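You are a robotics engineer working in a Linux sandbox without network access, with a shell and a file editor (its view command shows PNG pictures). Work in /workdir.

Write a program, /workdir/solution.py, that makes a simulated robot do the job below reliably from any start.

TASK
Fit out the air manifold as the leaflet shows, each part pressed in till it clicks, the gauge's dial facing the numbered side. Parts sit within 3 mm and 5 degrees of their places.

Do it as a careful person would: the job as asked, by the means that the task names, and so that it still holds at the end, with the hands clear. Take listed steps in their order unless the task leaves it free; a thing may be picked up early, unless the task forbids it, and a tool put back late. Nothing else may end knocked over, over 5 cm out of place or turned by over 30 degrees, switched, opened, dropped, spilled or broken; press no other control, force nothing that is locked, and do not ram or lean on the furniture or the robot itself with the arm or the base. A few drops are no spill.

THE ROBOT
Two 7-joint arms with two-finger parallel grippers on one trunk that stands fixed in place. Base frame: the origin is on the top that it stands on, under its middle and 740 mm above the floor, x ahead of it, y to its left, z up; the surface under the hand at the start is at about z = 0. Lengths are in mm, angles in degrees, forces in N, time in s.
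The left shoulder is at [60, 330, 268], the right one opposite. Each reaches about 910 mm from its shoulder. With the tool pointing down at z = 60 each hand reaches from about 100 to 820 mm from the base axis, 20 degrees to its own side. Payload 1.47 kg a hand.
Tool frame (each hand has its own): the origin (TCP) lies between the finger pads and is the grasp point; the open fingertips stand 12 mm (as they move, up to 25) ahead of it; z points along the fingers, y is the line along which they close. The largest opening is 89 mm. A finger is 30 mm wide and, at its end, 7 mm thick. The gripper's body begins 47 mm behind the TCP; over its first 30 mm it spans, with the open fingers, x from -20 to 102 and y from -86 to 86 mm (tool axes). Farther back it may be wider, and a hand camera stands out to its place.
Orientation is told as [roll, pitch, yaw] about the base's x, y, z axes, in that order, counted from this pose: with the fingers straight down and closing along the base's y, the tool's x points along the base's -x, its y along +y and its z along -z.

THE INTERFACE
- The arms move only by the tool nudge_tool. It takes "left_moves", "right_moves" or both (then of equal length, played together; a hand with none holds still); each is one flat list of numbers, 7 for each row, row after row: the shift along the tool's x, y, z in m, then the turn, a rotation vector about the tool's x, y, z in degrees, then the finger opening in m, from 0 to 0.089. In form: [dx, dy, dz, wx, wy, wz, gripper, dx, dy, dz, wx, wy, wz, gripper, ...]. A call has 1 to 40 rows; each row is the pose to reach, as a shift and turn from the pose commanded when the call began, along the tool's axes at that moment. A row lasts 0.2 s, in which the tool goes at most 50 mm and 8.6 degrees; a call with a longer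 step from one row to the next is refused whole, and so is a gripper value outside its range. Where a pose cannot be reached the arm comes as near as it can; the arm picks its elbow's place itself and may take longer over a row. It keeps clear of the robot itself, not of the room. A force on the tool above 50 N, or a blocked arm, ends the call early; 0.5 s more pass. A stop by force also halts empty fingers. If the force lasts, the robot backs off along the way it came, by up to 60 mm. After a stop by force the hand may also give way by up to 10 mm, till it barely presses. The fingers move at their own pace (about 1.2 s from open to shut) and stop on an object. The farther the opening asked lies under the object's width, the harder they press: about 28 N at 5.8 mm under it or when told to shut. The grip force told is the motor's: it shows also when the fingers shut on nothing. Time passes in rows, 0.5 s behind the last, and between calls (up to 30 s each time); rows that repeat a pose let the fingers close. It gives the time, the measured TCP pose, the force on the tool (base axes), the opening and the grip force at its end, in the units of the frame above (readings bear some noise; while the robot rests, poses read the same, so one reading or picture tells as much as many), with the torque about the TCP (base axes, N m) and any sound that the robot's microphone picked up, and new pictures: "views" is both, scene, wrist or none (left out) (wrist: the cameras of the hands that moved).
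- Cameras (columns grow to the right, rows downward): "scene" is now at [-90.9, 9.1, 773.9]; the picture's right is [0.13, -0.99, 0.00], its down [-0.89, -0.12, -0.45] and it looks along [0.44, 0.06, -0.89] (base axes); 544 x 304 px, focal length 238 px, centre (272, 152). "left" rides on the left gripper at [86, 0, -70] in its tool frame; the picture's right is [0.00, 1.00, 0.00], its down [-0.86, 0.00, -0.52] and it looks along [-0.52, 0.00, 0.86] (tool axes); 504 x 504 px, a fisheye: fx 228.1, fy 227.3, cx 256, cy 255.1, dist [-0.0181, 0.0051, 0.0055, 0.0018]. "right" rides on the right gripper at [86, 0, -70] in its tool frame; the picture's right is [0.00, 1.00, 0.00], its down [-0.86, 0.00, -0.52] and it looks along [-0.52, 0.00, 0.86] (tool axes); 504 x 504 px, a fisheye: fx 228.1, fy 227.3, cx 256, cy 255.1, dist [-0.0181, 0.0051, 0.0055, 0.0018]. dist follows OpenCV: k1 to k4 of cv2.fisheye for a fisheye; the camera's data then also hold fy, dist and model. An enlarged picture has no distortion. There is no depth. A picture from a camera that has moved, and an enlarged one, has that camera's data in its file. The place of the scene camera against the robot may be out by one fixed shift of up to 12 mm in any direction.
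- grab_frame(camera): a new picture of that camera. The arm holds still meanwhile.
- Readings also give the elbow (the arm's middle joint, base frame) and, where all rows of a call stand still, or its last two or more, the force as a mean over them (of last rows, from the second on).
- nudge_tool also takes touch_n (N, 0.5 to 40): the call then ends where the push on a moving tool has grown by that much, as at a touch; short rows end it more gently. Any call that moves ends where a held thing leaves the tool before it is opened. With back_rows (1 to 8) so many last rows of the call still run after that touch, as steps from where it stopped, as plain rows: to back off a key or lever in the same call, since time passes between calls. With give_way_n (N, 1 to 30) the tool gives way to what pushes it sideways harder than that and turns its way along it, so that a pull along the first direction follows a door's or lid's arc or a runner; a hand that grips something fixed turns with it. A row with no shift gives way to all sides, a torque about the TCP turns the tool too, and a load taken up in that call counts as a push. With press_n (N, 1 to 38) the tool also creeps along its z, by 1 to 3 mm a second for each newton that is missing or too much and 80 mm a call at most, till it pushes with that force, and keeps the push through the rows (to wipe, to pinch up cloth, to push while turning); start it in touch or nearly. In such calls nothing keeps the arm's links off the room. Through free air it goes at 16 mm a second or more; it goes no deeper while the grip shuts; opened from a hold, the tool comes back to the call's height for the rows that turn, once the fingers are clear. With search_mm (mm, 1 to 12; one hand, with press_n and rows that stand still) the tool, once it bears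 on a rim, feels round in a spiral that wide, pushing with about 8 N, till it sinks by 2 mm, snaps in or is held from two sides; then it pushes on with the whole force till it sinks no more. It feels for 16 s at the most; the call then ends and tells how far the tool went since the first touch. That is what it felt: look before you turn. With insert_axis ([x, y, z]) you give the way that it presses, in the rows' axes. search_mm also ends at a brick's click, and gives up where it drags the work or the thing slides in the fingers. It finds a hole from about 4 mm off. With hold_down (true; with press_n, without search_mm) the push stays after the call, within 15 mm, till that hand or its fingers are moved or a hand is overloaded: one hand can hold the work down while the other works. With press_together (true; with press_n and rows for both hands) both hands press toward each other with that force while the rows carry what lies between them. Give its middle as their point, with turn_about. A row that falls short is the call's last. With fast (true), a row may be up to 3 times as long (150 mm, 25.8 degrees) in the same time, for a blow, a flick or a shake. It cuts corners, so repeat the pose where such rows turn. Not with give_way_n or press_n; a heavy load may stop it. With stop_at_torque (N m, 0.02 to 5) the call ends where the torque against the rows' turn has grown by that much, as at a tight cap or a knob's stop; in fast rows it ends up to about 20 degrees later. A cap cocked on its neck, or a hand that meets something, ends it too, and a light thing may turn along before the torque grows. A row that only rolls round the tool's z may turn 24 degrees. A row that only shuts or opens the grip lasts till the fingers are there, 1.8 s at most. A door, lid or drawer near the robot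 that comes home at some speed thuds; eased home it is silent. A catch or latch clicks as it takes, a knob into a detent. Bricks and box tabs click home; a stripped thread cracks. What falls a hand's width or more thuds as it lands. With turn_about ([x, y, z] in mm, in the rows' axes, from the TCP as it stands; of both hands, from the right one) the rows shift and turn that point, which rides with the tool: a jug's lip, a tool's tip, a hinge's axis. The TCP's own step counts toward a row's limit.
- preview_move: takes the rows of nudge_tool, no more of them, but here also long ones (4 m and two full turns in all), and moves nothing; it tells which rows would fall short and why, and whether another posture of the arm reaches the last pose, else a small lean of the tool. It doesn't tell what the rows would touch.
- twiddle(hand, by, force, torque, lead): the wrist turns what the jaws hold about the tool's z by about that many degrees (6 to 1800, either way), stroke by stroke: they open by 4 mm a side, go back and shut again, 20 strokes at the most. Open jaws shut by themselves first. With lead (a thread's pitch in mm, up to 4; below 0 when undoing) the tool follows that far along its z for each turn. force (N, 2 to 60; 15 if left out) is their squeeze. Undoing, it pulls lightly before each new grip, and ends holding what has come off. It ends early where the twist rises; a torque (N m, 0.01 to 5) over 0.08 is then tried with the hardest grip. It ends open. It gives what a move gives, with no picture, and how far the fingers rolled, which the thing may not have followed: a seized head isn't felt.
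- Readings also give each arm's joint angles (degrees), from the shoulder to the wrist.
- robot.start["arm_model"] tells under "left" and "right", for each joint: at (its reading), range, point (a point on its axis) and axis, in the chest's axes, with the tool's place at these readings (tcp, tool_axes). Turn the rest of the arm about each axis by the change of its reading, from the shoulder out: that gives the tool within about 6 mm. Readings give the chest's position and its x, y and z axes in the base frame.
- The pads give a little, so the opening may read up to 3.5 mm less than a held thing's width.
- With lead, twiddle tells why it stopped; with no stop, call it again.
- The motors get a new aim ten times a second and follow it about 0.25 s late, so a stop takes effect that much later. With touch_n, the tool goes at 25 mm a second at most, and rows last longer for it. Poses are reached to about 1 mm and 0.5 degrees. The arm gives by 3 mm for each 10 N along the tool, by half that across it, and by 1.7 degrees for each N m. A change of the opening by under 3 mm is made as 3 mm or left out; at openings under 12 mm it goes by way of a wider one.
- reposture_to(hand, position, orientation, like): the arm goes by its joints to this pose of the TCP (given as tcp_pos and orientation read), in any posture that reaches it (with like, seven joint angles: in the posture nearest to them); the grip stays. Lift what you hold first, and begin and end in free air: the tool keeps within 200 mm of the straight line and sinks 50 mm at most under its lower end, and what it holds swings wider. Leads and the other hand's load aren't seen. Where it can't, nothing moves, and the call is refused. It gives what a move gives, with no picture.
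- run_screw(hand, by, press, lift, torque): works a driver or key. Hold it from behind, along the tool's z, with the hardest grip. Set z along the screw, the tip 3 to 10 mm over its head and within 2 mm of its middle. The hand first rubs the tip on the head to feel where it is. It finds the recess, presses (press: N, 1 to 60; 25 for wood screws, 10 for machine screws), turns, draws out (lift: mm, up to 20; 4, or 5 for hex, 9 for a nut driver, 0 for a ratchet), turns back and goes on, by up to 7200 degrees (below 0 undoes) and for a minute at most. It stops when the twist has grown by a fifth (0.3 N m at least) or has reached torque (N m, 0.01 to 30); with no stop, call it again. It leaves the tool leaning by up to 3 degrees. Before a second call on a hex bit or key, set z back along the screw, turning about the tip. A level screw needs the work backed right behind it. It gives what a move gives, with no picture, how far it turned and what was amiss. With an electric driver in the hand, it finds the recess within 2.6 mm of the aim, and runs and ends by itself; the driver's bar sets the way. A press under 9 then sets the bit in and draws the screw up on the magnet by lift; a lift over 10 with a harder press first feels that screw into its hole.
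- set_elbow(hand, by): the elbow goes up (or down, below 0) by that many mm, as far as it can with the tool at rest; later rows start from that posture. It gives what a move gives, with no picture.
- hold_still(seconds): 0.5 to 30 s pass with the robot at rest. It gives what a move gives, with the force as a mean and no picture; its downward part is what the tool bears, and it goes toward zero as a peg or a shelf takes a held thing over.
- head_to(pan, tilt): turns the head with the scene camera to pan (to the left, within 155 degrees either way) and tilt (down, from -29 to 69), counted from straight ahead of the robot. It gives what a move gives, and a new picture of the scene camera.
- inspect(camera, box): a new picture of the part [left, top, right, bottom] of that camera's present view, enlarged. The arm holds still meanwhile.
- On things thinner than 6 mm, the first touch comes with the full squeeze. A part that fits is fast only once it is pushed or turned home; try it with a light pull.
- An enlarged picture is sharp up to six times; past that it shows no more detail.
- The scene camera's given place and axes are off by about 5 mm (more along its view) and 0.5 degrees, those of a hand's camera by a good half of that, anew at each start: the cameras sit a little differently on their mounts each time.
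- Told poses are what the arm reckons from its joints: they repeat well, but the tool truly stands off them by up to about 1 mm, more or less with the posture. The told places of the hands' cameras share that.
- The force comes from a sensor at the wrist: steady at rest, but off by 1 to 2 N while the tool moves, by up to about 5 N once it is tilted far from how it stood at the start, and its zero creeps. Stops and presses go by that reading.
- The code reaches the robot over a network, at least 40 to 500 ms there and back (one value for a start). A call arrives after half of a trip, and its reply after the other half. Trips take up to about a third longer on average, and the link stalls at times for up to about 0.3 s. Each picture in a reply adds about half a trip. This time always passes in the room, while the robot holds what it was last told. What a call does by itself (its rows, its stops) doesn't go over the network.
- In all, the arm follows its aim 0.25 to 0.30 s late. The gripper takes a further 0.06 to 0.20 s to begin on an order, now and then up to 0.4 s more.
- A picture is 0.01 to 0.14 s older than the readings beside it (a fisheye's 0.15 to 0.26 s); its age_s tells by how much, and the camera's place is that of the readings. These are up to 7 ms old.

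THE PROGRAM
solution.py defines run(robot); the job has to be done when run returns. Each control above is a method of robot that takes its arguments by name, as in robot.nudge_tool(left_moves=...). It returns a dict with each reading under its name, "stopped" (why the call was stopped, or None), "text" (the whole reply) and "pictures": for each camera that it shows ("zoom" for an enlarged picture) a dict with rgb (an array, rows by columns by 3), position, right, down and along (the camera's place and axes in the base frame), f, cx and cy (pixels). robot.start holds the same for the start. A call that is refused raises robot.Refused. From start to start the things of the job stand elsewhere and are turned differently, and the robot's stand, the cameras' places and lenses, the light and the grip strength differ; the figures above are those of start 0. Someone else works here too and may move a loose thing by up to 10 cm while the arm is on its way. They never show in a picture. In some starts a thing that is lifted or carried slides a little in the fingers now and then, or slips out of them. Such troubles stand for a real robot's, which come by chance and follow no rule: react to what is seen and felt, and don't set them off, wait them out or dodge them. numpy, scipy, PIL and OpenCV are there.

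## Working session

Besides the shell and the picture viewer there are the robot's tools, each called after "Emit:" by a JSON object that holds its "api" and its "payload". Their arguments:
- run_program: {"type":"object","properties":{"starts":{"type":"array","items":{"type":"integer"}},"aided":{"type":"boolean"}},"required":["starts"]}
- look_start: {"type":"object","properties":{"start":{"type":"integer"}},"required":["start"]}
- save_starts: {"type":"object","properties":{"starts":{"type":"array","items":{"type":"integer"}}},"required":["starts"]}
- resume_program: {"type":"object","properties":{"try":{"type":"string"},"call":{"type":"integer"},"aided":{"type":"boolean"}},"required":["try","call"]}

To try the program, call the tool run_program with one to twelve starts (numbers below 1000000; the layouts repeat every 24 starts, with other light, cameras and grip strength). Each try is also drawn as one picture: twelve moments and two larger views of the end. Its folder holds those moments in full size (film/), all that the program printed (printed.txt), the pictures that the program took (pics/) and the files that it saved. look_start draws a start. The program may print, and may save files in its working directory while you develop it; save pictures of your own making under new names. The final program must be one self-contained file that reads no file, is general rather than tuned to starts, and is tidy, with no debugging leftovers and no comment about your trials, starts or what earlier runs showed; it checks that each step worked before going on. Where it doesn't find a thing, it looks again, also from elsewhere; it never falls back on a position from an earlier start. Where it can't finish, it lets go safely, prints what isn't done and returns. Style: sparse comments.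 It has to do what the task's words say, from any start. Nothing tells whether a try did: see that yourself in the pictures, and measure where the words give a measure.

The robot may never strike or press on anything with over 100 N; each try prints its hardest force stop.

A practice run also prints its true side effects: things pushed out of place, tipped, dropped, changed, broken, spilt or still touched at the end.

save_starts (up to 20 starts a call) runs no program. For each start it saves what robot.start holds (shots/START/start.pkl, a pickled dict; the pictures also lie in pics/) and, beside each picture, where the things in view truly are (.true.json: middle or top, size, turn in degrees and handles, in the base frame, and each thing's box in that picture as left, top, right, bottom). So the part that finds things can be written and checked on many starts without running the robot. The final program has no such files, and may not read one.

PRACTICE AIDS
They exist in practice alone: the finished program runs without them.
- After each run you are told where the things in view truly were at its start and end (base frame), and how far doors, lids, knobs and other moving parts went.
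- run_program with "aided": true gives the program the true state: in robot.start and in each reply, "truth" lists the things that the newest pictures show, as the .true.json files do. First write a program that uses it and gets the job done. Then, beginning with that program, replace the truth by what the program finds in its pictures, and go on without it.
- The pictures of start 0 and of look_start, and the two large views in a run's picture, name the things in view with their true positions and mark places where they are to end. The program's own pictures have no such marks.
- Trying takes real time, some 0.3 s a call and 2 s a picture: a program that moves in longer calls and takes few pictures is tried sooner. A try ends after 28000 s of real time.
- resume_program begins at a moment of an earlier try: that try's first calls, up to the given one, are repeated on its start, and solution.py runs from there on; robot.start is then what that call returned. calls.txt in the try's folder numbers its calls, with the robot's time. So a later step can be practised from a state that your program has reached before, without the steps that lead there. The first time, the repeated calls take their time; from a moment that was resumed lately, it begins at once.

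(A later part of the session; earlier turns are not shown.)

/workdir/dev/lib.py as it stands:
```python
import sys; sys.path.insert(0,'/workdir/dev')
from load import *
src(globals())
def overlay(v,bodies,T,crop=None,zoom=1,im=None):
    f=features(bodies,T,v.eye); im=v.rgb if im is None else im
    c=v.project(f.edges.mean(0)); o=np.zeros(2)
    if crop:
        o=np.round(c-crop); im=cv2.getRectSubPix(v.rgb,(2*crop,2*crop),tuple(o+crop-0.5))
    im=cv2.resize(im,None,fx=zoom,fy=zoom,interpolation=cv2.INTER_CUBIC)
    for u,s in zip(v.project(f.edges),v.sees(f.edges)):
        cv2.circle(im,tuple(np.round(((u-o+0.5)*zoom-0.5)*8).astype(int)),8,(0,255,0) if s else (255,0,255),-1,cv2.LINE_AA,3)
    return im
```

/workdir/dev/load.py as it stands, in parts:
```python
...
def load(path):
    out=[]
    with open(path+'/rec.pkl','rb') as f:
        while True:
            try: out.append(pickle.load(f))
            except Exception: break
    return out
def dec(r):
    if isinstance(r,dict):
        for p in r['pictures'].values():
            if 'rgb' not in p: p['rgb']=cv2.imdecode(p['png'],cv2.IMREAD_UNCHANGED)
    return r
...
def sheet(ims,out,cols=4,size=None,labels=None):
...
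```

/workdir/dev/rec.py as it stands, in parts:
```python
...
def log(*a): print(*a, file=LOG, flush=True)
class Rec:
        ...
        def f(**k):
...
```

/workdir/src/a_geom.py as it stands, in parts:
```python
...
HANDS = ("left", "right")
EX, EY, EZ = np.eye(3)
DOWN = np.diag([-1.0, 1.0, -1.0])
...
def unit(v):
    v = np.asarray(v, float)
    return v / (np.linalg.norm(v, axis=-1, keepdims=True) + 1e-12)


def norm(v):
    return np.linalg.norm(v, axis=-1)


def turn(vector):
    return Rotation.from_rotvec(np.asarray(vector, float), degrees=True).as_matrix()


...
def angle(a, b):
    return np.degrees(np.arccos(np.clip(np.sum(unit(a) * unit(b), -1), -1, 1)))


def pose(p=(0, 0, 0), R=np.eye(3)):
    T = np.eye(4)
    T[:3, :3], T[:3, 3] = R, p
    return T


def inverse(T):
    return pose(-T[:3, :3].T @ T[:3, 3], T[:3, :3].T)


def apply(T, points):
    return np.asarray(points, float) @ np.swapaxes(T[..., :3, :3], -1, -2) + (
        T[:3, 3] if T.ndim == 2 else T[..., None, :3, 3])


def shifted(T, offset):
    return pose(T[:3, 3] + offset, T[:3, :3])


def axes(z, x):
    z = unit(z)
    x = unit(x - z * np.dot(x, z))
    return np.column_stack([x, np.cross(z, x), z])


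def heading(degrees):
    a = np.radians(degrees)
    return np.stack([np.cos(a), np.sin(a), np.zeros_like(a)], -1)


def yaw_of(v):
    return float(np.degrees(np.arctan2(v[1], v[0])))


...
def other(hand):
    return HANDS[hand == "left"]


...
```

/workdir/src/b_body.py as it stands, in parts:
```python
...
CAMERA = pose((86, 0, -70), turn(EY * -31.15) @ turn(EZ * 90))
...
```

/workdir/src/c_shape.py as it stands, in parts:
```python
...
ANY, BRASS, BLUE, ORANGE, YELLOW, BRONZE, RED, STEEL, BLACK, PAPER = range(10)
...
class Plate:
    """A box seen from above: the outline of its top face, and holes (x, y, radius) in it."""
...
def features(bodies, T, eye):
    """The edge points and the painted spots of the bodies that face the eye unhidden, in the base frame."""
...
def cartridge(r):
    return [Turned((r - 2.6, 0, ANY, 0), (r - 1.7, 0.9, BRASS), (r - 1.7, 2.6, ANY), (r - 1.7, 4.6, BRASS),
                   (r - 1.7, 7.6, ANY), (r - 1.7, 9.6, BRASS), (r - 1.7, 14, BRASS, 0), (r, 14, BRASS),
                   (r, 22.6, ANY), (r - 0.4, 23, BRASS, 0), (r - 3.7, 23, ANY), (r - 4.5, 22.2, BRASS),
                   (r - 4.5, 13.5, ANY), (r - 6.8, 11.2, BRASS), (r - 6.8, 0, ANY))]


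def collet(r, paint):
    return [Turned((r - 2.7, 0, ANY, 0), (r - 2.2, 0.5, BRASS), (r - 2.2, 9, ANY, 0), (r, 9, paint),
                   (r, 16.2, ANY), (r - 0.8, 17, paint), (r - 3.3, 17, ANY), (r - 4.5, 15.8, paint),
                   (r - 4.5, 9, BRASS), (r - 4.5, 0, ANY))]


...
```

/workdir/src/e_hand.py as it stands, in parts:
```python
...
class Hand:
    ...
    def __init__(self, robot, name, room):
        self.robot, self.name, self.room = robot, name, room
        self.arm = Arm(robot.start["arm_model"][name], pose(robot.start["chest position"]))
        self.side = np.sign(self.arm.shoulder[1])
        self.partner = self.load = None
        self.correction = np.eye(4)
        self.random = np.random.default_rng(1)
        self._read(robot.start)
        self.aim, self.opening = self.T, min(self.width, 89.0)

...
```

View /tmp/a.png

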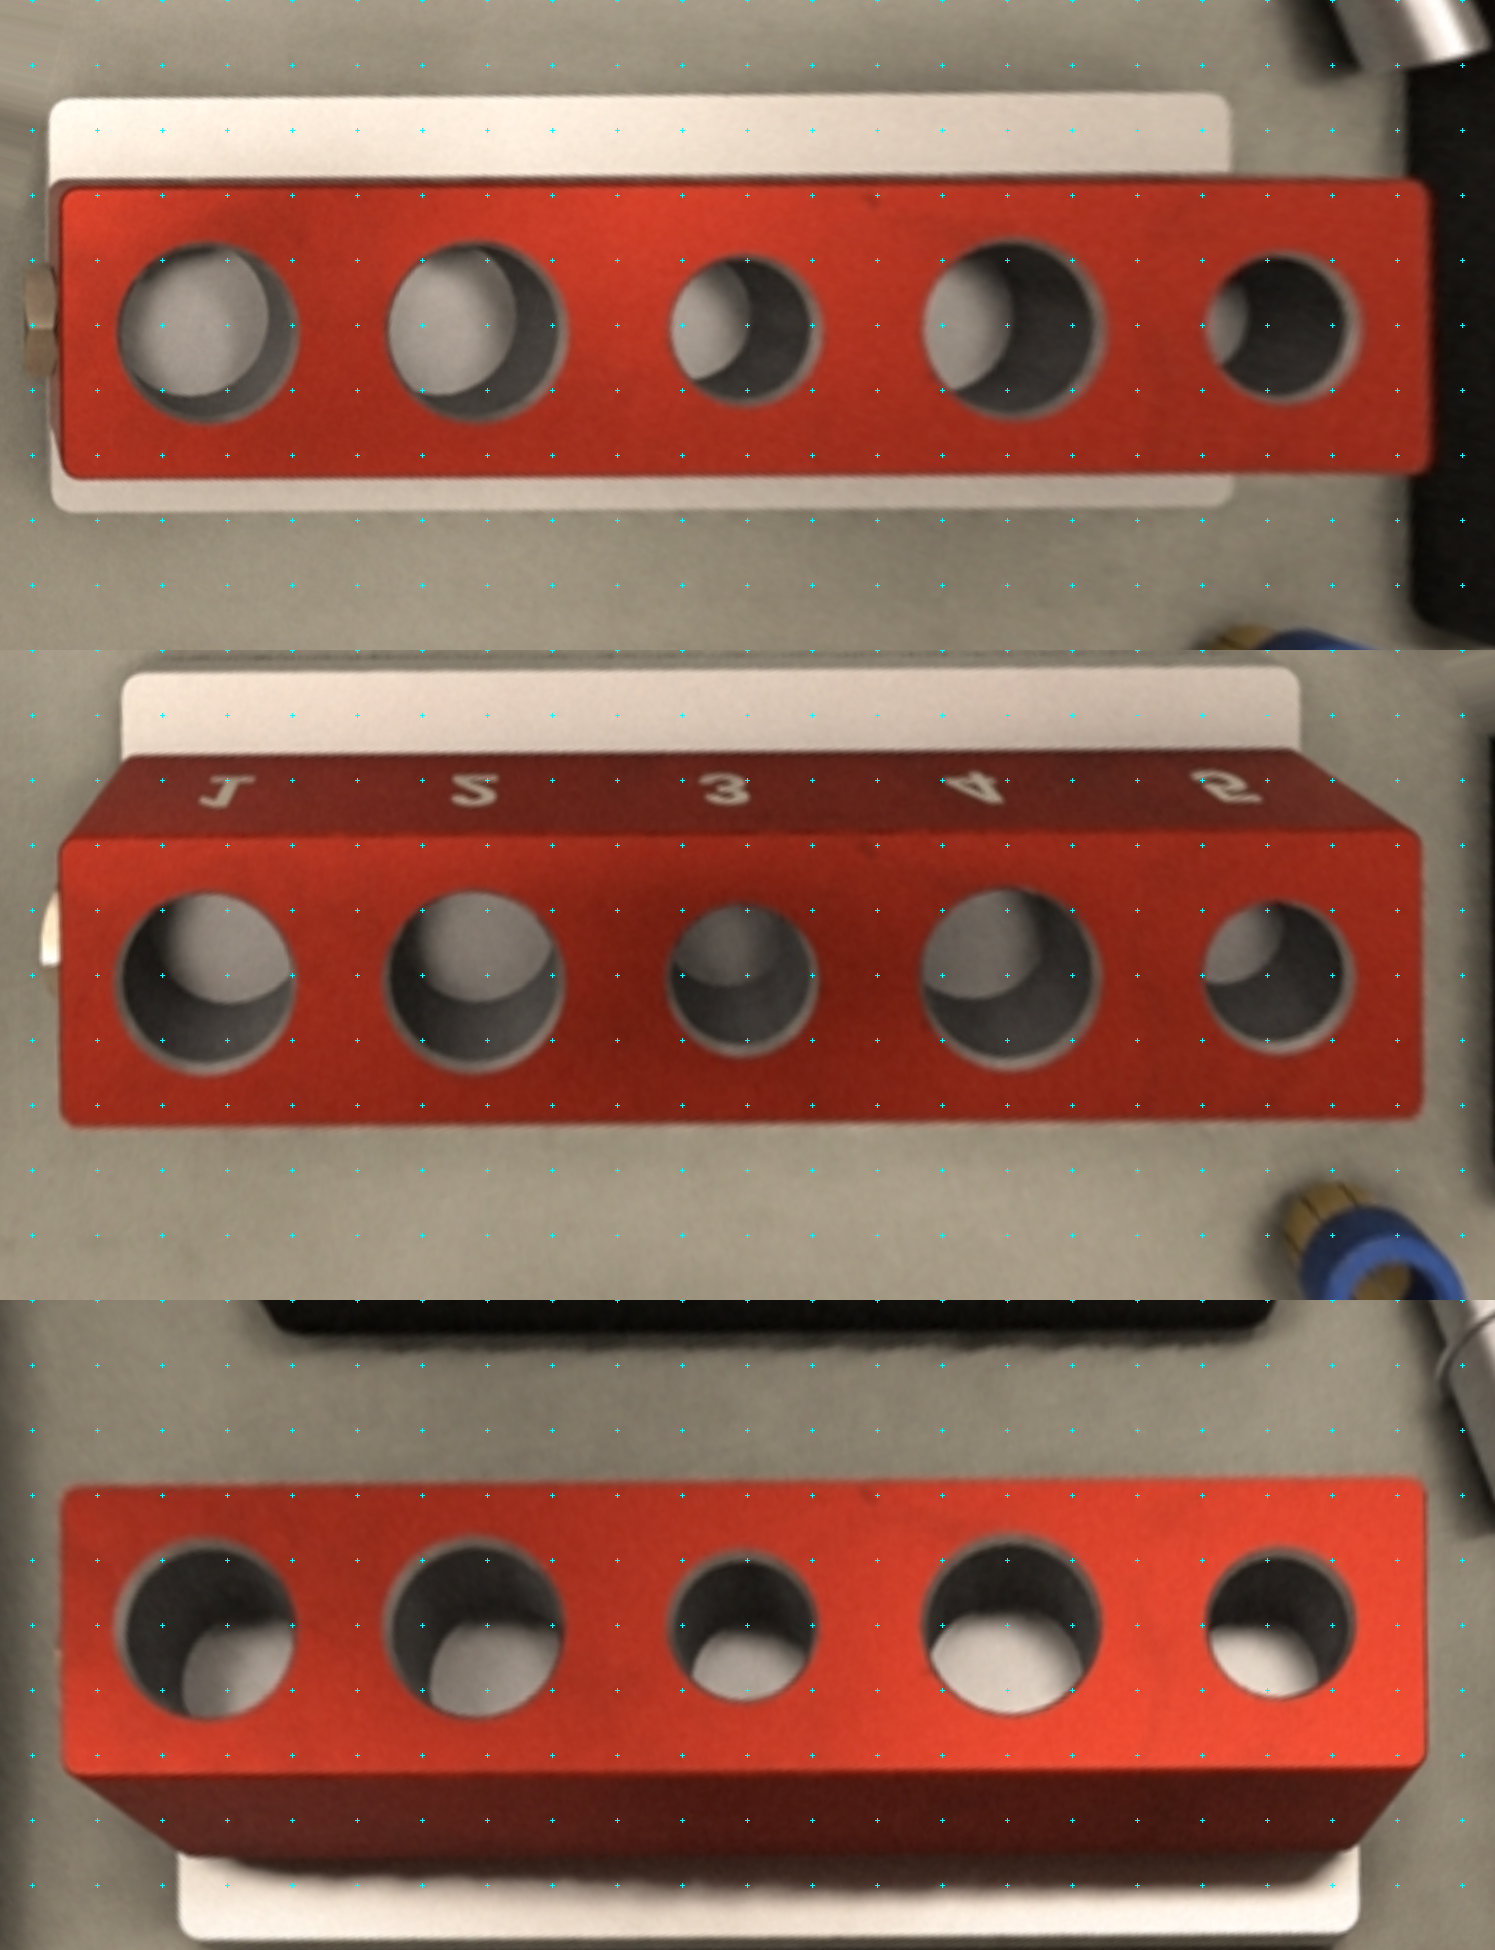

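```bash
cd /workdir; cat > src/d_view.py <<'E'


# ---------------------------------------------------------------- pictures

# Hue and its spread, and the least saturation, of each coloured paint against the bare table.
HUES = {BRASS: (70, 12, 0.2), BLUE: (-116, 14, 0.2), ORANGE: (37, 11, 0.35), YELLOW: (80, 7, 0.6),
        BRONZE: (57, 7, 0.5), RED: (9, 10, 0.4)}


def ramp(x, low, high):
    return np.clip((x - low) / (high - low), 0, 1)


def blur(image, sigma):
    return cv2.GaussianBlur(image, (0, 0), sigma)


def sample(image, pixels):
    maps = pixels.astype(np.float32)
    return cv2.remap(image, maps[..., 0], maps[..., 1], cv2.INTER_LINEAR, borderMode=cv2.BORDER_CONSTANT)


class View:
    """An undistorted picture with its camera. `usable` is zero where the robot hides the room."""

    def __init__(self, picture, correction=np.eye(4), tint=None):
        self.T = correction @ pose(picture["position"], np.column_stack([picture[k] for k in ("right", "down", "along")]))
        self.eye, self.f = self.T[:3, 3], picture["f"]
        self.centre = np.array([picture["cx"], picture["cy"]]) - 0.5
        self.rgb = picture["rgb"]
        self.shade = blur(np.log(self.rgb.astype(np.float32) + 12), 0.7)
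        self.chroma = -np.diff(self.shade, axis=2)
        self.usable = np.pad(np.ones(np.subtract(self.rgb.shape[:2], 6), np.float32), 3)
        self.tint = self._commonest_tint() if tint is None else tint
        self._maps = {}

    def _commonest_tint(self):
        chroma = blur(self.chroma, 2)[::4, ::4][self.rgb[::4, ::4, 1] > 60]
        tint = np.median(chroma, 0)
        for width in (0.1, 0.05, 0.03, 0.02, 0.02):
            tint = np.average(chroma, 0, np.exp(-(norm(chroma - tint) / width) ** 2) + 1e-9)
        return tint.astype(np.float32)

    def project(self, points):
        p = (points - self.eye) @ self.T[:3, :3]
        return self.centre + self.f * p[..., :2] / np.maximum(p[..., 2:], 1.0)

    def on_level(self, pixels, height):
        rays = np.concatenate([(pixels - self.centre) / self.f, np.ones_like(pixels[..., :1])], -1) @ self.T[:3, :3].T
        return self.eye + rays * (height - self.eye[2]) / np.minimum(rays[..., 2:], -1e-3)

    def grain(self, point):
        """The size of a pixel at that point, in mm."""
        return np.dot(point - self.eye, self.T[:3, 2]) / self.f

    def sees(self, points):
        return sample(self.usable, self.project(points).reshape(1, -1, 2))[0] > 0.5

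    def outline(self, points):
        """A mask of the convex hull of the points."""
        hull = cv2.convexHull(np.clip(self.project(points), -3000, 3000).round().astype(np.int32))
        return cv2.fillConvexPoly(np.zeros(self.usable.shape, "u1"), hull, 1) > 0

    def hide(self, spheres):
        ring = heading(np.arange(0, 360, 30))
        for *middle, radius in spheres:
            if np.dot(middle - self.eye, self.T[:3, 2]) > radius and norm(middle - self.eye) > 1.2 * radius:
                facing = axes(middle - self.eye, self.T[:3, 0] + 0.1 * self.T[:3, 1])
                self.usable[self.outline(middle + radius * ring @ facing.T)] = 0

    def maps(self, shrink):
        """Reduced maps: the sharp edges by direction, and how well each paint fits."""
        if shrink not in self._maps:
            def reduced(image):
                return cv2.resize(image, None, fx=1 / shrink, fy=1 / shrink, interpolation=cv2.INTER_AREA)

            sharp = self.shade - 0.8 * blur(self.shade, 2.5)
            gx, gy = cv2.Sobel(sharp, -1, 1, 0) / 8, cv2.Sobel(sharp, -1, 0, 1) / 8
            edges = blur(np.dstack([(gx * gx - gy * gy).sum(2), 2 * (gx * gy).sum(2)]), 1.0)
            edges = reduced(blur(edges / (norm(edges)[..., None] + 0.0008), 0.3 * shrink))
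            edges *= 1.3 / (norm(edges)[..., None] + 0.3)
            u, v = np.moveaxis(reduced(self.chroma) - self.tint, -1, 0)
            hue, saturation = np.degrees(np.arctan2(v, u)), np.hypot(u, v)
            light = reduced(self.shade[..., 1])
            light = light - np.median(light)
            paints = {paint: np.exp(-((hue - mean) / spread) ** 4) * ramp(saturation, 0.6 * least, least)
                      for paint, (mean, spread, least) in HUES.items()}
            glare = ramp(reduced(self.rgb[..., :2].max(2).astype(np.float32)), 235, 250) * (u < 0.2)
            paints[BRASS] = np.maximum(paints[BRASS] * ramp(saturation, 1.0, 0.7), 0.8 * glare)
            grey = ramp(saturation, 0.25, 0.12)
            paints[STEEL] = grey * (0.5 + 0.5 * ramp(v, 0, -0.03)) * ramp(light, -1.0, -0.6)
            paints[BLACK], paints[PAPER] = grey * ramp(light, 0, -0.3), grey * ramp(light, -0.3, 0)
            usable = reduced(self.usable)
            self._maps[shrink] = (np.dstack([edges * usable[..., None], usable]),
                                  {paint: (fit * usable).astype(np.float32) for paint, fit in paints.items()})
        return self._maps[shrink]

    def normals(self, points, along):
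        return unit(self.project(points + 0.05 * along) - self.project(points))[:, ::-1] * (1, -1)

    def scores(self, bodies, T, offsets, step, count=90):
        """How well the shape fits at each offset from the pose, for offsets that lie `step` mm apart."""
        shrink = max(1, int(round(0.7 * step / self.grain(T[:3, 3] + offsets.mean(0)))))
        edge_map, paint_maps = self.maps(shrink)
        edges, along, spots, paints = features(bodies, T, self.eye - offsets.mean(0))
        moved = (offsets @ self.T[:3, :3]).astype(np.float32)

        def read(image, points):
            p = ((points - self.eye) @ self.T[:3, :3]).astype(np.float32)[:, None] + moved
            scale = np.float32(self.f / shrink) / np.maximum(p[..., 2], 1)
            x, y = (p[..., k] * scale + np.float32((self.centre[k] + 0.5) / shrink - 0.5) for k in (0, 1))
            return cv2.remap(image, x, y, cv2.INTER_LINEAR, borderMode=cv2.BORDER_CONSTANT)

        few = np.linspace(0, len(edges) - 1, min(count, len(edges))).astype(int)
        nx, ny = self.normals(edges[few] + offsets.mean(0), along[few]).T.astype(np.float32)
        found = read(edge_map, edges[few])
        seen = np.maximum(found[..., 2].mean(0), 0.6)
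        edge = ((nx * nx - ny * ny) @ found[..., 0] + (2 * nx * ny) @ found[..., 1]) / len(few) / seen
        colour = 1.0
        for paint in set(paints):
            points = spots[paints == paint]
            fit = read(paint_maps[paint], points[::len(points) // 20 + 1]).mean(0) / seen
            colour = colour * (0.05 + 0.95 * np.minimum(fit, 1)) ** (len(points) / len(spots))
        return edge * colour

    def nearest_edges(self, points, along, reach):
        """Looks across each expected edge for a step in the picture: its pixel, the way across, and a weight."""
        pixels, across = self.project(points), self.normals(points, along)
        offsets = np.linspace(-1, 1, 41) * (2 * reach + 2)
        lines = pixels[:, None] + across[:, None] * offsets[:, None]
        forward, aside = 0.7 * across[:, None], across[:, None, ::-1] * (1, -1)
        step = norm(np.mean([sample(self.shade, lines + s * aside + forward)
                             - sample(self.shade, lines + s * aside - forward) for s in (-1.5, 0, 1.5)], 0))
        before, here, after = step[:, :-2], step[:, 1:-1], step[:, 2:]
        merit = ((here > before) & (here >= after)) * here ** 2 / (here ** 2 + 0.008)
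        merit = merit * np.exp(-0.5 * (offsets[1:-1] / reach) ** 2)
        best = (np.arange(len(points)), merit.argmax(1))
        between = 0.5 * (before - after)[best] / np.minimum(before + after - 2 * here, -1e-6)[best]
        found = offsets[1:-1][best[1]] + np.clip(between, -1, 1) * (offsets[1] - offsets[0])
        return pixels + across * found[:, None], across, merit[best]


def nudged(T, change, centre):
    """Shifts a pose by change[:3] and turns it by change[3:] about the centre."""
    R = turn(change[3:])
    return pose(centre + change[:3] + R @ (T[:3, 3] - centre), R @ T[:3, :3])


def refine(views, bodies, T, freedom, reach=1.2, centre=EZ * 15):
    """Pulls a shape's edges onto the pictures' edges. `freedom` has a row for each way that it may move:
    a shift and turn that would be no surprise. Returns the pose and the share of its edges that were found."""
    start, centre, amounts = T, apply(T, centre), np.zeros(len(freedom))
    for window in np.geomspace(reach, 0.15, 8):
        matches = []
        for view in views:
            edges, along, _, _ = features(bodies, T, view.eye)
            seen = view.sees(edges)
            if seen.sum() > max(8, 0.15 * len(seen)):
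                width = max(window / view.grain(centre), 0.8)
                pixels, across, merit = view.nearest_edges(edges[seen], along[seen], width)
                matches.append((view, apply(inverse(T), edges[seen]), pixels, across * (merit / width)[:, None], merit))
        if not matches:
            return T, 0.0

        def misses(a):
            P = nudged(start, a @ freedom, centre)
            return np.concatenate([((v.project(apply(P, p)) - u) * n).sum(1) for v, p, u, n, _ in matches])

        base = misses(amounts)
        J = np.column_stack([(misses(amounts + 0.01 * e) - base) / 0.01 for e in np.eye(len(amounts))])
        amounts = amounts - np.linalg.solve(J.T @ J + np.eye(len(amounts)), J.T @ base + amounts)
        T = nudged(start, amounts @ freedom, centre)
    return T, float(np.concatenate([m[-1] for m in matches]).mean())


def grid(half_x, half_y, step):
    x, y = (np.arange(-(h // step), h // step + 1) * step for h in (half_x, half_y))
    return np.stack(np.meshgrid(x, y, [0.0]), -1).reshape(-1, 3)


def search(view, bodies, poses, offsets, step, count=1):
    """The best few placings of a shape, as (score, pose), that lie apart from each other."""
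    scores = np.array([np.concatenate([view.scores(bodies, T, some, step) for some in
                                       np.array_split(offsets, len(offsets) // 20000 + 1)]) for T in poses])
    best = []
    for _ in range(count):
        i, k = np.unravel_index(scores.argmax(), scores.shape)
        best.append((float(scores[i, k]), shifted(poses[i], offsets[k])))
        alike = [np.trace(T[:3, :3].T @ poses[i][:3, :3]) > 2.9 for T in poses]
        scores[np.ix_(alike, norm(offsets - offsets[k]) < 1.6 * step)] = -1
    return best
E
cat >> src/c_shape.py <<'E'

# The block's x runs from port 1 to port 5; its numbered side faces along -y.
PORTS, BLOCK_TOP = np.arange(-80.0, 81, 40), 38.0
BLOCK = [Plate(101.5, 21.8, BLOCK_TOP, RED, [(x, 0, r) for x, r in zip(PORTS, (13.5, 13.5, 11.4, 13.5, 11.4))])]
E
cat > /tmp/t2.py <<'E'
exec(open('/workdir/dev/lib.py').read())
from scipy.optimize import least_squares
import time
def toolT(r,h): return pose(r[h+'_tcp_pos'],Rotation.from_euler('xyz',r[h+'_orientation'],degrees=True).as_matrix()@DOWN)
KEY=np.array([(x,y,38) for x in (-80,0,80) for y in (-15,15)],float)
cal={}; out=[]
for run in ['runs/014_start0']+[f'runs/015_start{i}' for i in (1,2,3,5,6,8)]:
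    L=load(run); b=[t for t in L[0][2]['truth'] if 'block' in t['name']][0]; st={}; obs={h:[] for h in HANDS}
    for n,k,r,tag in L:
        if isinstance(r,dict): st.update(r)
        if n=='inspect' and tag.startswith('calib'):
            p=dec(r)['pictures']['zoom']; v=View(p); h=k['camera']; t=time.time()
            P=[pose((*b['centre'][:2],0),turn(EZ*(b['yaw']+d))) for d in(-2,0,2,180)]
            s,T=search(v,BLOCK,P,grid(14,14,2),2)[0]
            T,q=refine([v],BLOCK,T,np.diag([3,3,4,.5,.5,2]),3,EZ*38)
            obs[h].append((toolT(st,h),v,v.project(apply(T,KEY)),T,s,q))
            if len(out)<8: out.append(overlay(v,BLOCK,T))
    for h in HANDS:
        O=obs[h]
        def res(x):
            C=nudged(np.eye(4),x[:6],CAMERA[:3,3]); B=nudged(O[0][3],np.r_[x[6:8],0,0,0,x[8]],O[0][3][:3,3]); B=pose((*B[:2,3],0),turn(EZ*yaw_of(B[:3,0]))); e=[]
            for Tt,v,px,*_ in O: e.append(((v.project(apply(Tt@inverse(C)@inverse(Tt)@B,KEY))-px)*v.grain(B[:3,3])).ravel()/0.3)
            res.B=B;res.C=C
            return np.r_[np.concatenate(e),x[:6]/(3,3,3,.4,.4,.4)]
        s=least_squares(res,np.zeros(9)); res(s.x)
        cal[run,h]=res.C
        print(run[-2:],h,len(O),s.x[:6],'rms %.2f'%(np.sqrt((s.fun[:-6]**2).mean())*.3),(res.B[:2,3]-3.3*res.B[:2,0]-b['centre'][:2]),'%.1f'%(yaw_of(res.B[:3,0])-b['yaw']),np.array([o[4:] for o in O]).ravel())
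pickle.dump(cal,open('/tmp/cal.pkl','wb'))
sheet(out,'/tmp/a.png',4,0.9)
E
time python3 /tmp/t2.py
```

```text
t0 left 4 [111.09  27.93 181.13  -6.02 -55.96  11.67] rms 38.13 [6.02 0.52] 3.6 [0.87 0.79 0.86 0.73 0.86 0.67 0.86 0.76]
t0 right 4 [-1.67  1.05  0.02  0.15 -0.19 -0.03] rms 0.22 [1.43 0.08] 0.1 [0.92 0.84 0.91 0.87 0.97 0.81 0.96 0.84]
t1 left 4 [-2.06  1.31  3.08 -0.08 -0.23 -0.09] rms 0.21 [ 0.36 -0.22] 0.2 [0.95 0.77 0.93 0.82 0.97 0.76 0.96 0.69]
t1 right 4 [ 651.02 -162.51 -261.69  -12.72  -29.4    -0.71] rms 51.01 [ 51.63 -42.7 ] 182.0 [0.82 0.53 0.76 0.68 0.85 0.86 0.83 0.83]
t2 left 4 [-3.84  0.66  1.48  0.01 -0.   -0.55] rms 0.45 [-0.46  1.08] -0.2 [0.95 0.74 0.93 0.78 0.96 0.67 0.95 0.63]
t2 right 4 [ 0.79  0.05 -1.49  0.06 -0.23  0.11] rms 0.31 [-0.52  0.46] -0.5 [0.94 0.79 0.93 0.74 0.95 0.64 0.95 0.74]
t3 left 4 [-1.73 -0.39 -0.41  0.04 -0.03  0.04] rms 0.19 [ 0.14 -1.04] -0.2 [0.95 0.77 0.96 0.76 0.97 0.6  0.93 0.73]
t3 right 4 [ 0.94 -0.29 -3.08 -0.07  0.02  0.04] rms 0.29 [ 0.59 -1.39] -0.3 [0.95 0.74 0.95 0.8  0.93 0.77 0.94 0.78]
t5 left 4 [ 0.55  0.57 -0.3  -0.12 -0.31 -0.39] rms 0.29 [-0.02  1.54] 0.0 [0.94 0.85 0.87 0.76 0.96 0.73 0.96 0.63]
t5 right 4 [ 0.47  1.06 -0.49  0.18 -0.05 -0.12] rms 0.20 [-0.38  1.77] 0.1 [0.94 0.92 0.88 0.84 0.97 0.83 0.96 0.8 ]
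t6 left 4 [-0.38  0.1  -1.69 -0.22 -0.12  0.05] rms 0.23 [-0.74  1.68] -0.3 [0.93 0.75 0.94 0.79 0.96 0.66 0.96 0.76]
t6 right 4 [ 47.51 201.68 171.25  72.63 -17.46   5.55] rms 38.25 [ 1.62 -3.75] 27.2 [0.91 0.77 0.88 0.53 0.92 0.74 0.89 0.76]
t8 left 4 [-4.54 -3.09  5.43 -0.02  0.14  0.14] rms 0.23 [0.7  0.29] -0.2 [0.92 0.79 0.88 0.72 0.89 0.77 0.88 0.76]
t8 right 4 [-2.9  -1.47  1.34  0.19 -0.05  0.09] rms 0.17 [ 0.48 -0.02] -0.1 [0.97 0.84 0.95 0.82 0.97 0.76 0.96 0.81]
real	0m6.326s
user	0m6.295s
sys	0m0.195s
```

```bash
cd /workdir; python3 - <<'E'
s=open('/tmp/t2.py').read()
s=s.replace("T,q=refine([v],BLOCK,T,np.diag([3,3,4,.5,.5,2]),3,EZ*38)","(T,q),(_,s)=sorted([refine([v],BLOCK,T@pose(R=turn(EZ*d)),np.diag([3,3,4,.5,.5,2]),3,EZ*38) for d in(0,180)],key=lambda a:-a[1])")
open('/tmp/t2.py','w').write(s)
E
python3 /tmp/t2.py | cut -c1-170
cat > dev/tune.py <<'E'
exec(open('/workdir/dev/lib.py').read())
def toolT(r,h): return pose(r[h+'_tcp_pos'],Rotation.from_euler('xyz',r[h+'_orientation'],degrees=True).as_matrix()@DOWN)
def lying(tilt,z,mid,roll=0): return pose((0,0,z))@pose(R=turn(EY*tilt)@turn(EZ*roll))@pose((0,0,-mid))
M={'large':(cartridge(14.1),pose(),0),'small':(cartridge(11.85),pose(),0),'blue ':(collet(11.7,BLUE),pose(),0),'orang':(collet(9.6,ORANGE),pose(),0),
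'push-':(HOSE_TAIL,lying(96,9,25.5),1),'yello':(STOPPER,lying(83,9.6,21),1),'sinte':(SILENCER,lying(90,8,24.5),1),'black':(GAUGE,lying(90,10,37,-90),1)}
cal=pickle.load(open('/tmp/cal.pkl','rb')); D={k:[] for k in M}
for run in ['runs/014_start0']+[f'runs/015_start{i}' for i in (1,2,3,5,6,8)]:
  st={}
  for n,k,r,tag in load(run):
    if isinstance(r,dict): st.update(r)
    if n=='inspect' and tag[5:10] in M:
        key=tag[5:10]; h=k['camera']; Tt=toolT(st,h); v=View(dec(r)['pictures']['zoom'],Tt@cal[run,h]@inverse(Tt)); B,T0,yaws=M[key]
        X=np.array(eval('['+tag.split('[')[1].split(']')[0]+']'))
        if X[2]>20: continue
        X[2]=0
        c=search(v,B,[pose(X,turn(EZ*y))@T0 for y in (range(0,360,10) if yaws else [0])],grid(8,8,1.2),1.2,5)
        fr=np.diag([3,3,.3,1,1,6.])
        R=[refine([v],B,T,fr) for s,T in c]; i=int(np.argmax([q for T,q in R])); T,q=R[i]
        D[key].append([v,T,q,c[0][0],i,(apply(T,apply(inverse(T0),[0,0,0]))-X)[:2]])
out=[]
for key,L in D.items():
    B=M[key][0]
    print(key,'coarse',np.array([l[3] for l in L]),'\n  fine',np.array([l[2] for l in L]),[l[4] for l in L],'err',np.array([norm(l[5]) for l in L]).round(1),'tilt',np.median([angle(l[1][:3,2],EZ) for l in L]).round(1))
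    for body in B:
      rh=np.c_[norm(body.rims[0][:,:2]),body.rims[0][:,2]].round(2); txt=[]
      for r,h in sorted(set(map(tuple,rh)),key=lambda a:a[::-1]):
        A=[];b=[];tot=0;w=0
        for v,T,q,*_ in L:
            F=T@body.T; f=features(B,T,v.eye); loc=apply(inverse(F),f.edges); m=(np.abs(norm(loc[:,:2])-r)<.01)&(np.abs(loc[:,2]-h)<.01)
            if not m.any(): continue
            e=f.edges[m]; g=v.grain(e[0]); px,ac,me=v.nearest_edges(e,f.along[m],0.35/g); u=v.project(e); rad=unit(loc[m]*(1,1,0))@F[:3,:3].T
            A.append(np.c_[((v.project(e+rad)-u)*ac).sum(1),((v.project(e+F[:3,2])-u)*ac).sum(1)]*(me*g)[:,None]); b.append(((px-u)*ac).sum(1)*me*g); tot+=m.sum(); w+=me.sum()
        if A:
            A=np.vstack(A);b=np.concatenate(b); x=np.linalg.solve(A.T@A+0.5*np.eye(2),A.T@b); txt.append(f'({r},{h})>({r+x[0]:.2f},{h+x[1]:.2f}) m{w/tot:.2f}')
      print('   ','; '.join(txt))
    out+= [overlay(l[0],B,l[1],170,1) for l in sorted(L,key=lambda l:l[2])[:3]]
sheet(out,'/tmp/a.png',6,0.85)
E
time python3 dev/tune.py
```

```text
t0 left 4 [-4.   -1.18  4.62 -0.33  0.37  0.04] rms 0.26 [0.48 0.6 ] -0.5 [0.6  0.79 0.61 0.73 0.67 0.78 0.62 0.76]
t0 right 4 [-1.67  1.05  0.02  0.15 -0.19 -0.03] rms 0.22 [1.43 0.08] 0.1 [0.63 0.84 0.71 0.87 0.67 0.81 0.66 0.84]
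t1 left 4 [-2.06  1.31  3.08 -0.08 -0.23 -0.09] rms 0.21 [ 0.36 -0.22] 0.2 [0.58 0.77 0.64 0.82 0.66 0.76 0.54 0.69]
t1 right 4 [-1.14  1.79 -5.36  0.88 -0.22  0.05] rms 0.55 [ 1.02 -0.46] 0.5 [0.53 0.62 0.68 0.87 0.72 0.86 0.69 0.83]
t2 left 4 [-3.84  0.66  1.48  0.01 -0.   -0.55] rms 0.45 [-0.46  1.08] -0.2 [0.58 0.74 0.64 0.78 0.56 0.67 0.51 0.63]
t2 right 4 [ 0.79  0.05 -1.49  0.06 -0.23  0.11] rms 0.31 [-0.52  0.46] -0.5 [0.62 0.79 0.59 0.74 0.54 0.64 0.63 0.74]
t3 left 4 [-1.73 -0.39 -0.41  0.04 -0.03  0.04] rms 0.19 [ 0.14 -1.04] -0.2 [0.63 0.77 0.59 0.76 0.49 0.6  0.62 0.73]
t3 right 4 [ 0.94 -0.29 -3.08 -0.07  0.02  0.04] rms 0.29 [ 0.59 -1.39] -0.3 [0.6  0.74 0.59 0.8  0.62 0.77 0.65 0.78]
t5 left 4 [ 0.55  0.57 -0.3  -0.12 -0.31 -0.39] rms 0.29 [-0.02  1.54] 0.0 [0.65 0.85 0.61 0.76 0.61 0.73 0.53 0.63]
t5 right 4 [ 0.47  1.06 -0.49  0.18 -0.05 -0.12] rms 0.20 [-0.38  1.77] 0.1 [0.72 0.92 0.66 0.84 0.71 0.83 0.65 0.8 ]
t6 left 4 [-0.38  0.1  -1.69 -0.22 -0.12  0.05] rms 0.23 [-0.74  1.68] -0.3 [0.53 0.75 0.64 0.79 0.51 0.66 0.64 0.76]
t6 right 4 [ 2.51 -3.48 -4.26 -0.02  0.1   0.24] rms 0.32 [0.83 1.29] -0.5 [0.65 0.77 0.53 0.66 0.66 0.74 0.62 0.76]
t8 left 4 [-4.54 -3.09  5.43 -0.02  0.14  0.14] rms 0.23 [0.7  0.29] -0.2 [0.6  0.79 0.61 0.72 0.65 0.77 0.6  0.76]
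t8 right 4 [-2.9  -1.47  1.34  0.19 -0.05  0.09] rms 0.17 [ 0.48 -0.02] -0.1 [0.65 0.84 0.65 0.82 0.62 0.76 0.64 0.81]
large coarse [0.75 0.85 0.86 0.77 0.79 0.82 0.85 0.89 0.88 0.88 0.82 0.83 0.82 0.78 0.63 0.8  0.78 0.82 0.83 0.82 0.8 ] 
  fine [0.49 0.61 0.54 0.57 0.59 0.57 0.58 0.56 0.56 0.59 0.55 0.61 0.54 0.56 0.48 0.57 0.58 0.59 0.56 0.61 0.57] [0, 0, 0, 0, 0, 0, 0, 0, 0, 0, 0, 0, 0, 0, 0, 0, 0, 0, 0, 0, 0] err [1.5 0.3 0.5 0.5 1.8 1.  2.7 1.7 1.5 0.1 0.3 0.7 0.5 1.8 0.9 0.9 1.3 1.3 0.7 0.5 0.7] tilt 0.4
    (7.3,0.0)>(7.43,0.00) m0.73; (12.4,0.9)>(12.35,0.65) m0.77; (12.4,2.6)>(12.42,2.78) m0.89; (12.4,4.6)>(12.37,4.44) m0.90; (12.4,7.6)>(12.50,8.21) m0.77; (12.4,9.6)>(12.54,10.15) m0.92; (7.3,11.2)>(7.37,11.72) m0.48; (9.6,13.5)>(9.54,13.10) m0.68; (14.1,14.0)>(14.02,13.60) m0.72; (9.6,22.2)>(9.48,21.91) m0.77; (14.1,22.6)>(14.05,22.59) m0.77; (10.4,23.0)>(10.30,23.06) m0.83
small coarse [0.78 0.74 0.81 0.83 0.8  0.85 0.81 0.96 0.85 0.81 0.82 0.8  0.86 0.77] 
  fine [0.61 0.53 0.63 0.56 0.59 0.61 0.59 0.62 0.58 0.53 0.52 0.61 0.59 0.58] [0, 0, 0, 0, 0, 0, 0, 0, 0, 0, 0, 0, 0, 0] err [0.4 0.2 0.5 1.  2.  1.9 0.3 0.3 1.2 2.  0.8 1.2 0.8 1.7] tilt 0.4
    (5.05,0.0)>(5.22,0.03) m0.71; (10.15,0.9)>(10.10,0.68) m0.75; (10.15,2.6)>(10.17,2.78) m0.88; (10.15,4.6)>(10.11,4.43) m0.92; (10.15,7.6)>(10.23,8.20) m0.75; (10.15,9.6)>(10.22,10.01) m0.92; (5.05,11.2)>(5.13,11.57) m0.60; (7.35,13.5)>(7.40,12.87) m0.72; (11.85,14.0)>(11.78,13.68) m0.69; (7.35,22.2)>(7.22,21.89) m0.77; (11.85,22.6)>(11.83,22.55) m0.76; (8.15,23.0)>(8.06,23.06) m0.79
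blue  coarse [0.72 0.79 0.78 0.73 0.8  0.74 0.81 0.72 0.76 0.78 0.59 0.81 0.74 0.73 0.76 0.62 0.7  0.77 0.78 0.9  0.84] 
  fine [0.78 0.75 0.79 0.81 0.74 0.73 0.76 0.71 0.7  0.73 0.32 0.68 0.68 0.69 0.78 0.66 0.78 0.76 0.77 0.7  0.76] [0, 0, 0, 0, 0, 0, 0, 0, 0, 0, 0, 0, 0, 0, 0, 0, 0, 0, 0, 0, 0] err [1.  0.6 1.6 1.7 0.3 1.1 0.3 2.1 1.8 0.6 1.8 1.1 1.1 0.6 1.3 1.5 2.  1.5 0.7 0.8 1.4] tilt 1.7
    (7.2,0.0)>(7.19,-0.43) m0.65; (9.5,0.5)>(9.48,0.58) m0.81; (7.2,9.0)>(7.36,8.69) m0.92; (11.7,9.0)>(11.79,9.28) m0.88; (7.2,15.8)>(7.26,15.76) m0.91; (11.7,16.2)>(11.74,16.13) m0.88; (8.4,17.0)>(8.49,17.06) m0.85; (10.9,17.0)>(10.99,17.15) m0.80
orang coarse [0.56 0.7  0.5  0.59 0.73 0.75 0.77 0.55 0.71 0.65 0.76 0.93 0.9  0.71] 
  fine [0.63 0.8  0.74 0.77 0.77 0.77 0.77 0.75 0.79 0.75 0.75 0.79 0.87 0.74] [1, 0, 0, 0, 0, 0, 0, 0, 0, 0, 0, 0, 0, 0] err [0.7 1.  1.4 1.4 0.3 1.4 0.1 1.2 1.1 1.1 1.3 1.6 0.6 0.5] tilt 0.6
    (5.1,0.0)>(5.21,-0.44) m0.75; (7.4,0.5)>(7.38,0.76) m0.64; (5.1,9.0)>(5.16,8.92) m0.93; (9.6,9.0)>(9.55,9.14) m0.83; (5.1,15.8)>(5.09,15.77) m0.96; (9.6,16.2)>(9.58,16.10) m0.91; (6.3,17.0)>(6.30,17.05) m0.87; (8.8,17.0)>(8.85,17.14) m0.83
push- coarse [0.6  0.31 0.35 0.68 0.57 0.58 0.68 0.53 0.63 0.4  0.5  0.39 0.4  0.38] 
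  fine [0.51 0.47 0.47 0.46 0.51 0.52 0.42 0.42 0.55 0.44 0.51 0.42 0.5  0.38] [0, 2, 4, 0, 1, 0, 1, 0, 0, 0, 3, 0, 1, 0] err [1.5 1.8 1.1 0.8 2.1 0.6 1.3 0.9 1.6 1.1 2.2 0.8 1.5 0.5] tilt 95.3
    (6.0,0.0)>(6.04,0.11) m0.57; (7.1,0.0)>(7.03,0.02) m0.67; (7.1,23.4)>(7.01,23.39) m0.56; (9.0,23.4)>(8.99,23.34) m0.61; (5.6,25.0)>(5.60,24.91) m0.60; (9.0,25.0)>(8.92,24.85) m0.52; (6.4,39.0)>(6.41,39.02) m0.56; (6.4,45.0)>(6.43,45.02) m0.59; (4.0,51.0)>(3.84,51.02) m0.69; (5.3,51.0)>(5.30,51.06) m0.63
yello coarse [0.66 0.59 0.69 0.72 0.49 0.53 0.62] 
  fine [0.58 0.5  0.57 0.56 0.63 0.64 0.57] [0, 0, 0, 0, 1, 0, 0] err [1.8 2.1 0.8 0.8 0.8 0.1 1.1] tilt 83.5
    (5.9,0.0)>(5.99,-0.01) m0.82; (7.1,23.0)>(7.13,23.03) m0.79; (10.0,23.0)>(9.81,22.98) m0.73; (10.0,26.0)>(9.93,26.00) m0.57; (8.5,41.5)>(8.39,41.55) m0.69
sinte coarse [0.54 0.43 0.52 0.49 0.52 0.61] 
  fine [0.55 0.48 0.4  0.66 0.53 0.64] [0, 0, 0, 0, 0, 0] err [0.7 1.1 0.9 2.3 1.4 1.2] tilt 90.5
    (4.0,0.0)>(4.01,-0.03) m0.80; (8.6,23.0)>(8.58,23.09) m0.69; (8.6,31.0)>(8.35,30.92) m0.70; (5.5,48.0)>(5.46,48.04) m0.51
black coarse [0.6  0.77 0.61 0.65 0.65 0.8 ] 
  fine [0.55 0.48 0.5  0.48 0.43 0.53] [0, 0, 0, 0, 0, 0] err [1.4 1.5 1.  0.5 0.5 0.6] tilt 89.2
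    (4.0,0.0)>(3.99,0.15) m0.59; (7.5,23.0)>(7.42,23.12) m0.44; (7.5,31.0)>(7.50,31.05) m0.61
    (18.5,0.0)>(18.51,-0.04) m0.86; (19.5,1.0)>(19.74,1.34) m0.52; (19.5,20.0)>(19.53,20.04) m0.81
real	0m16.925s
user	0m16.145s
sys	0m0.968s
```

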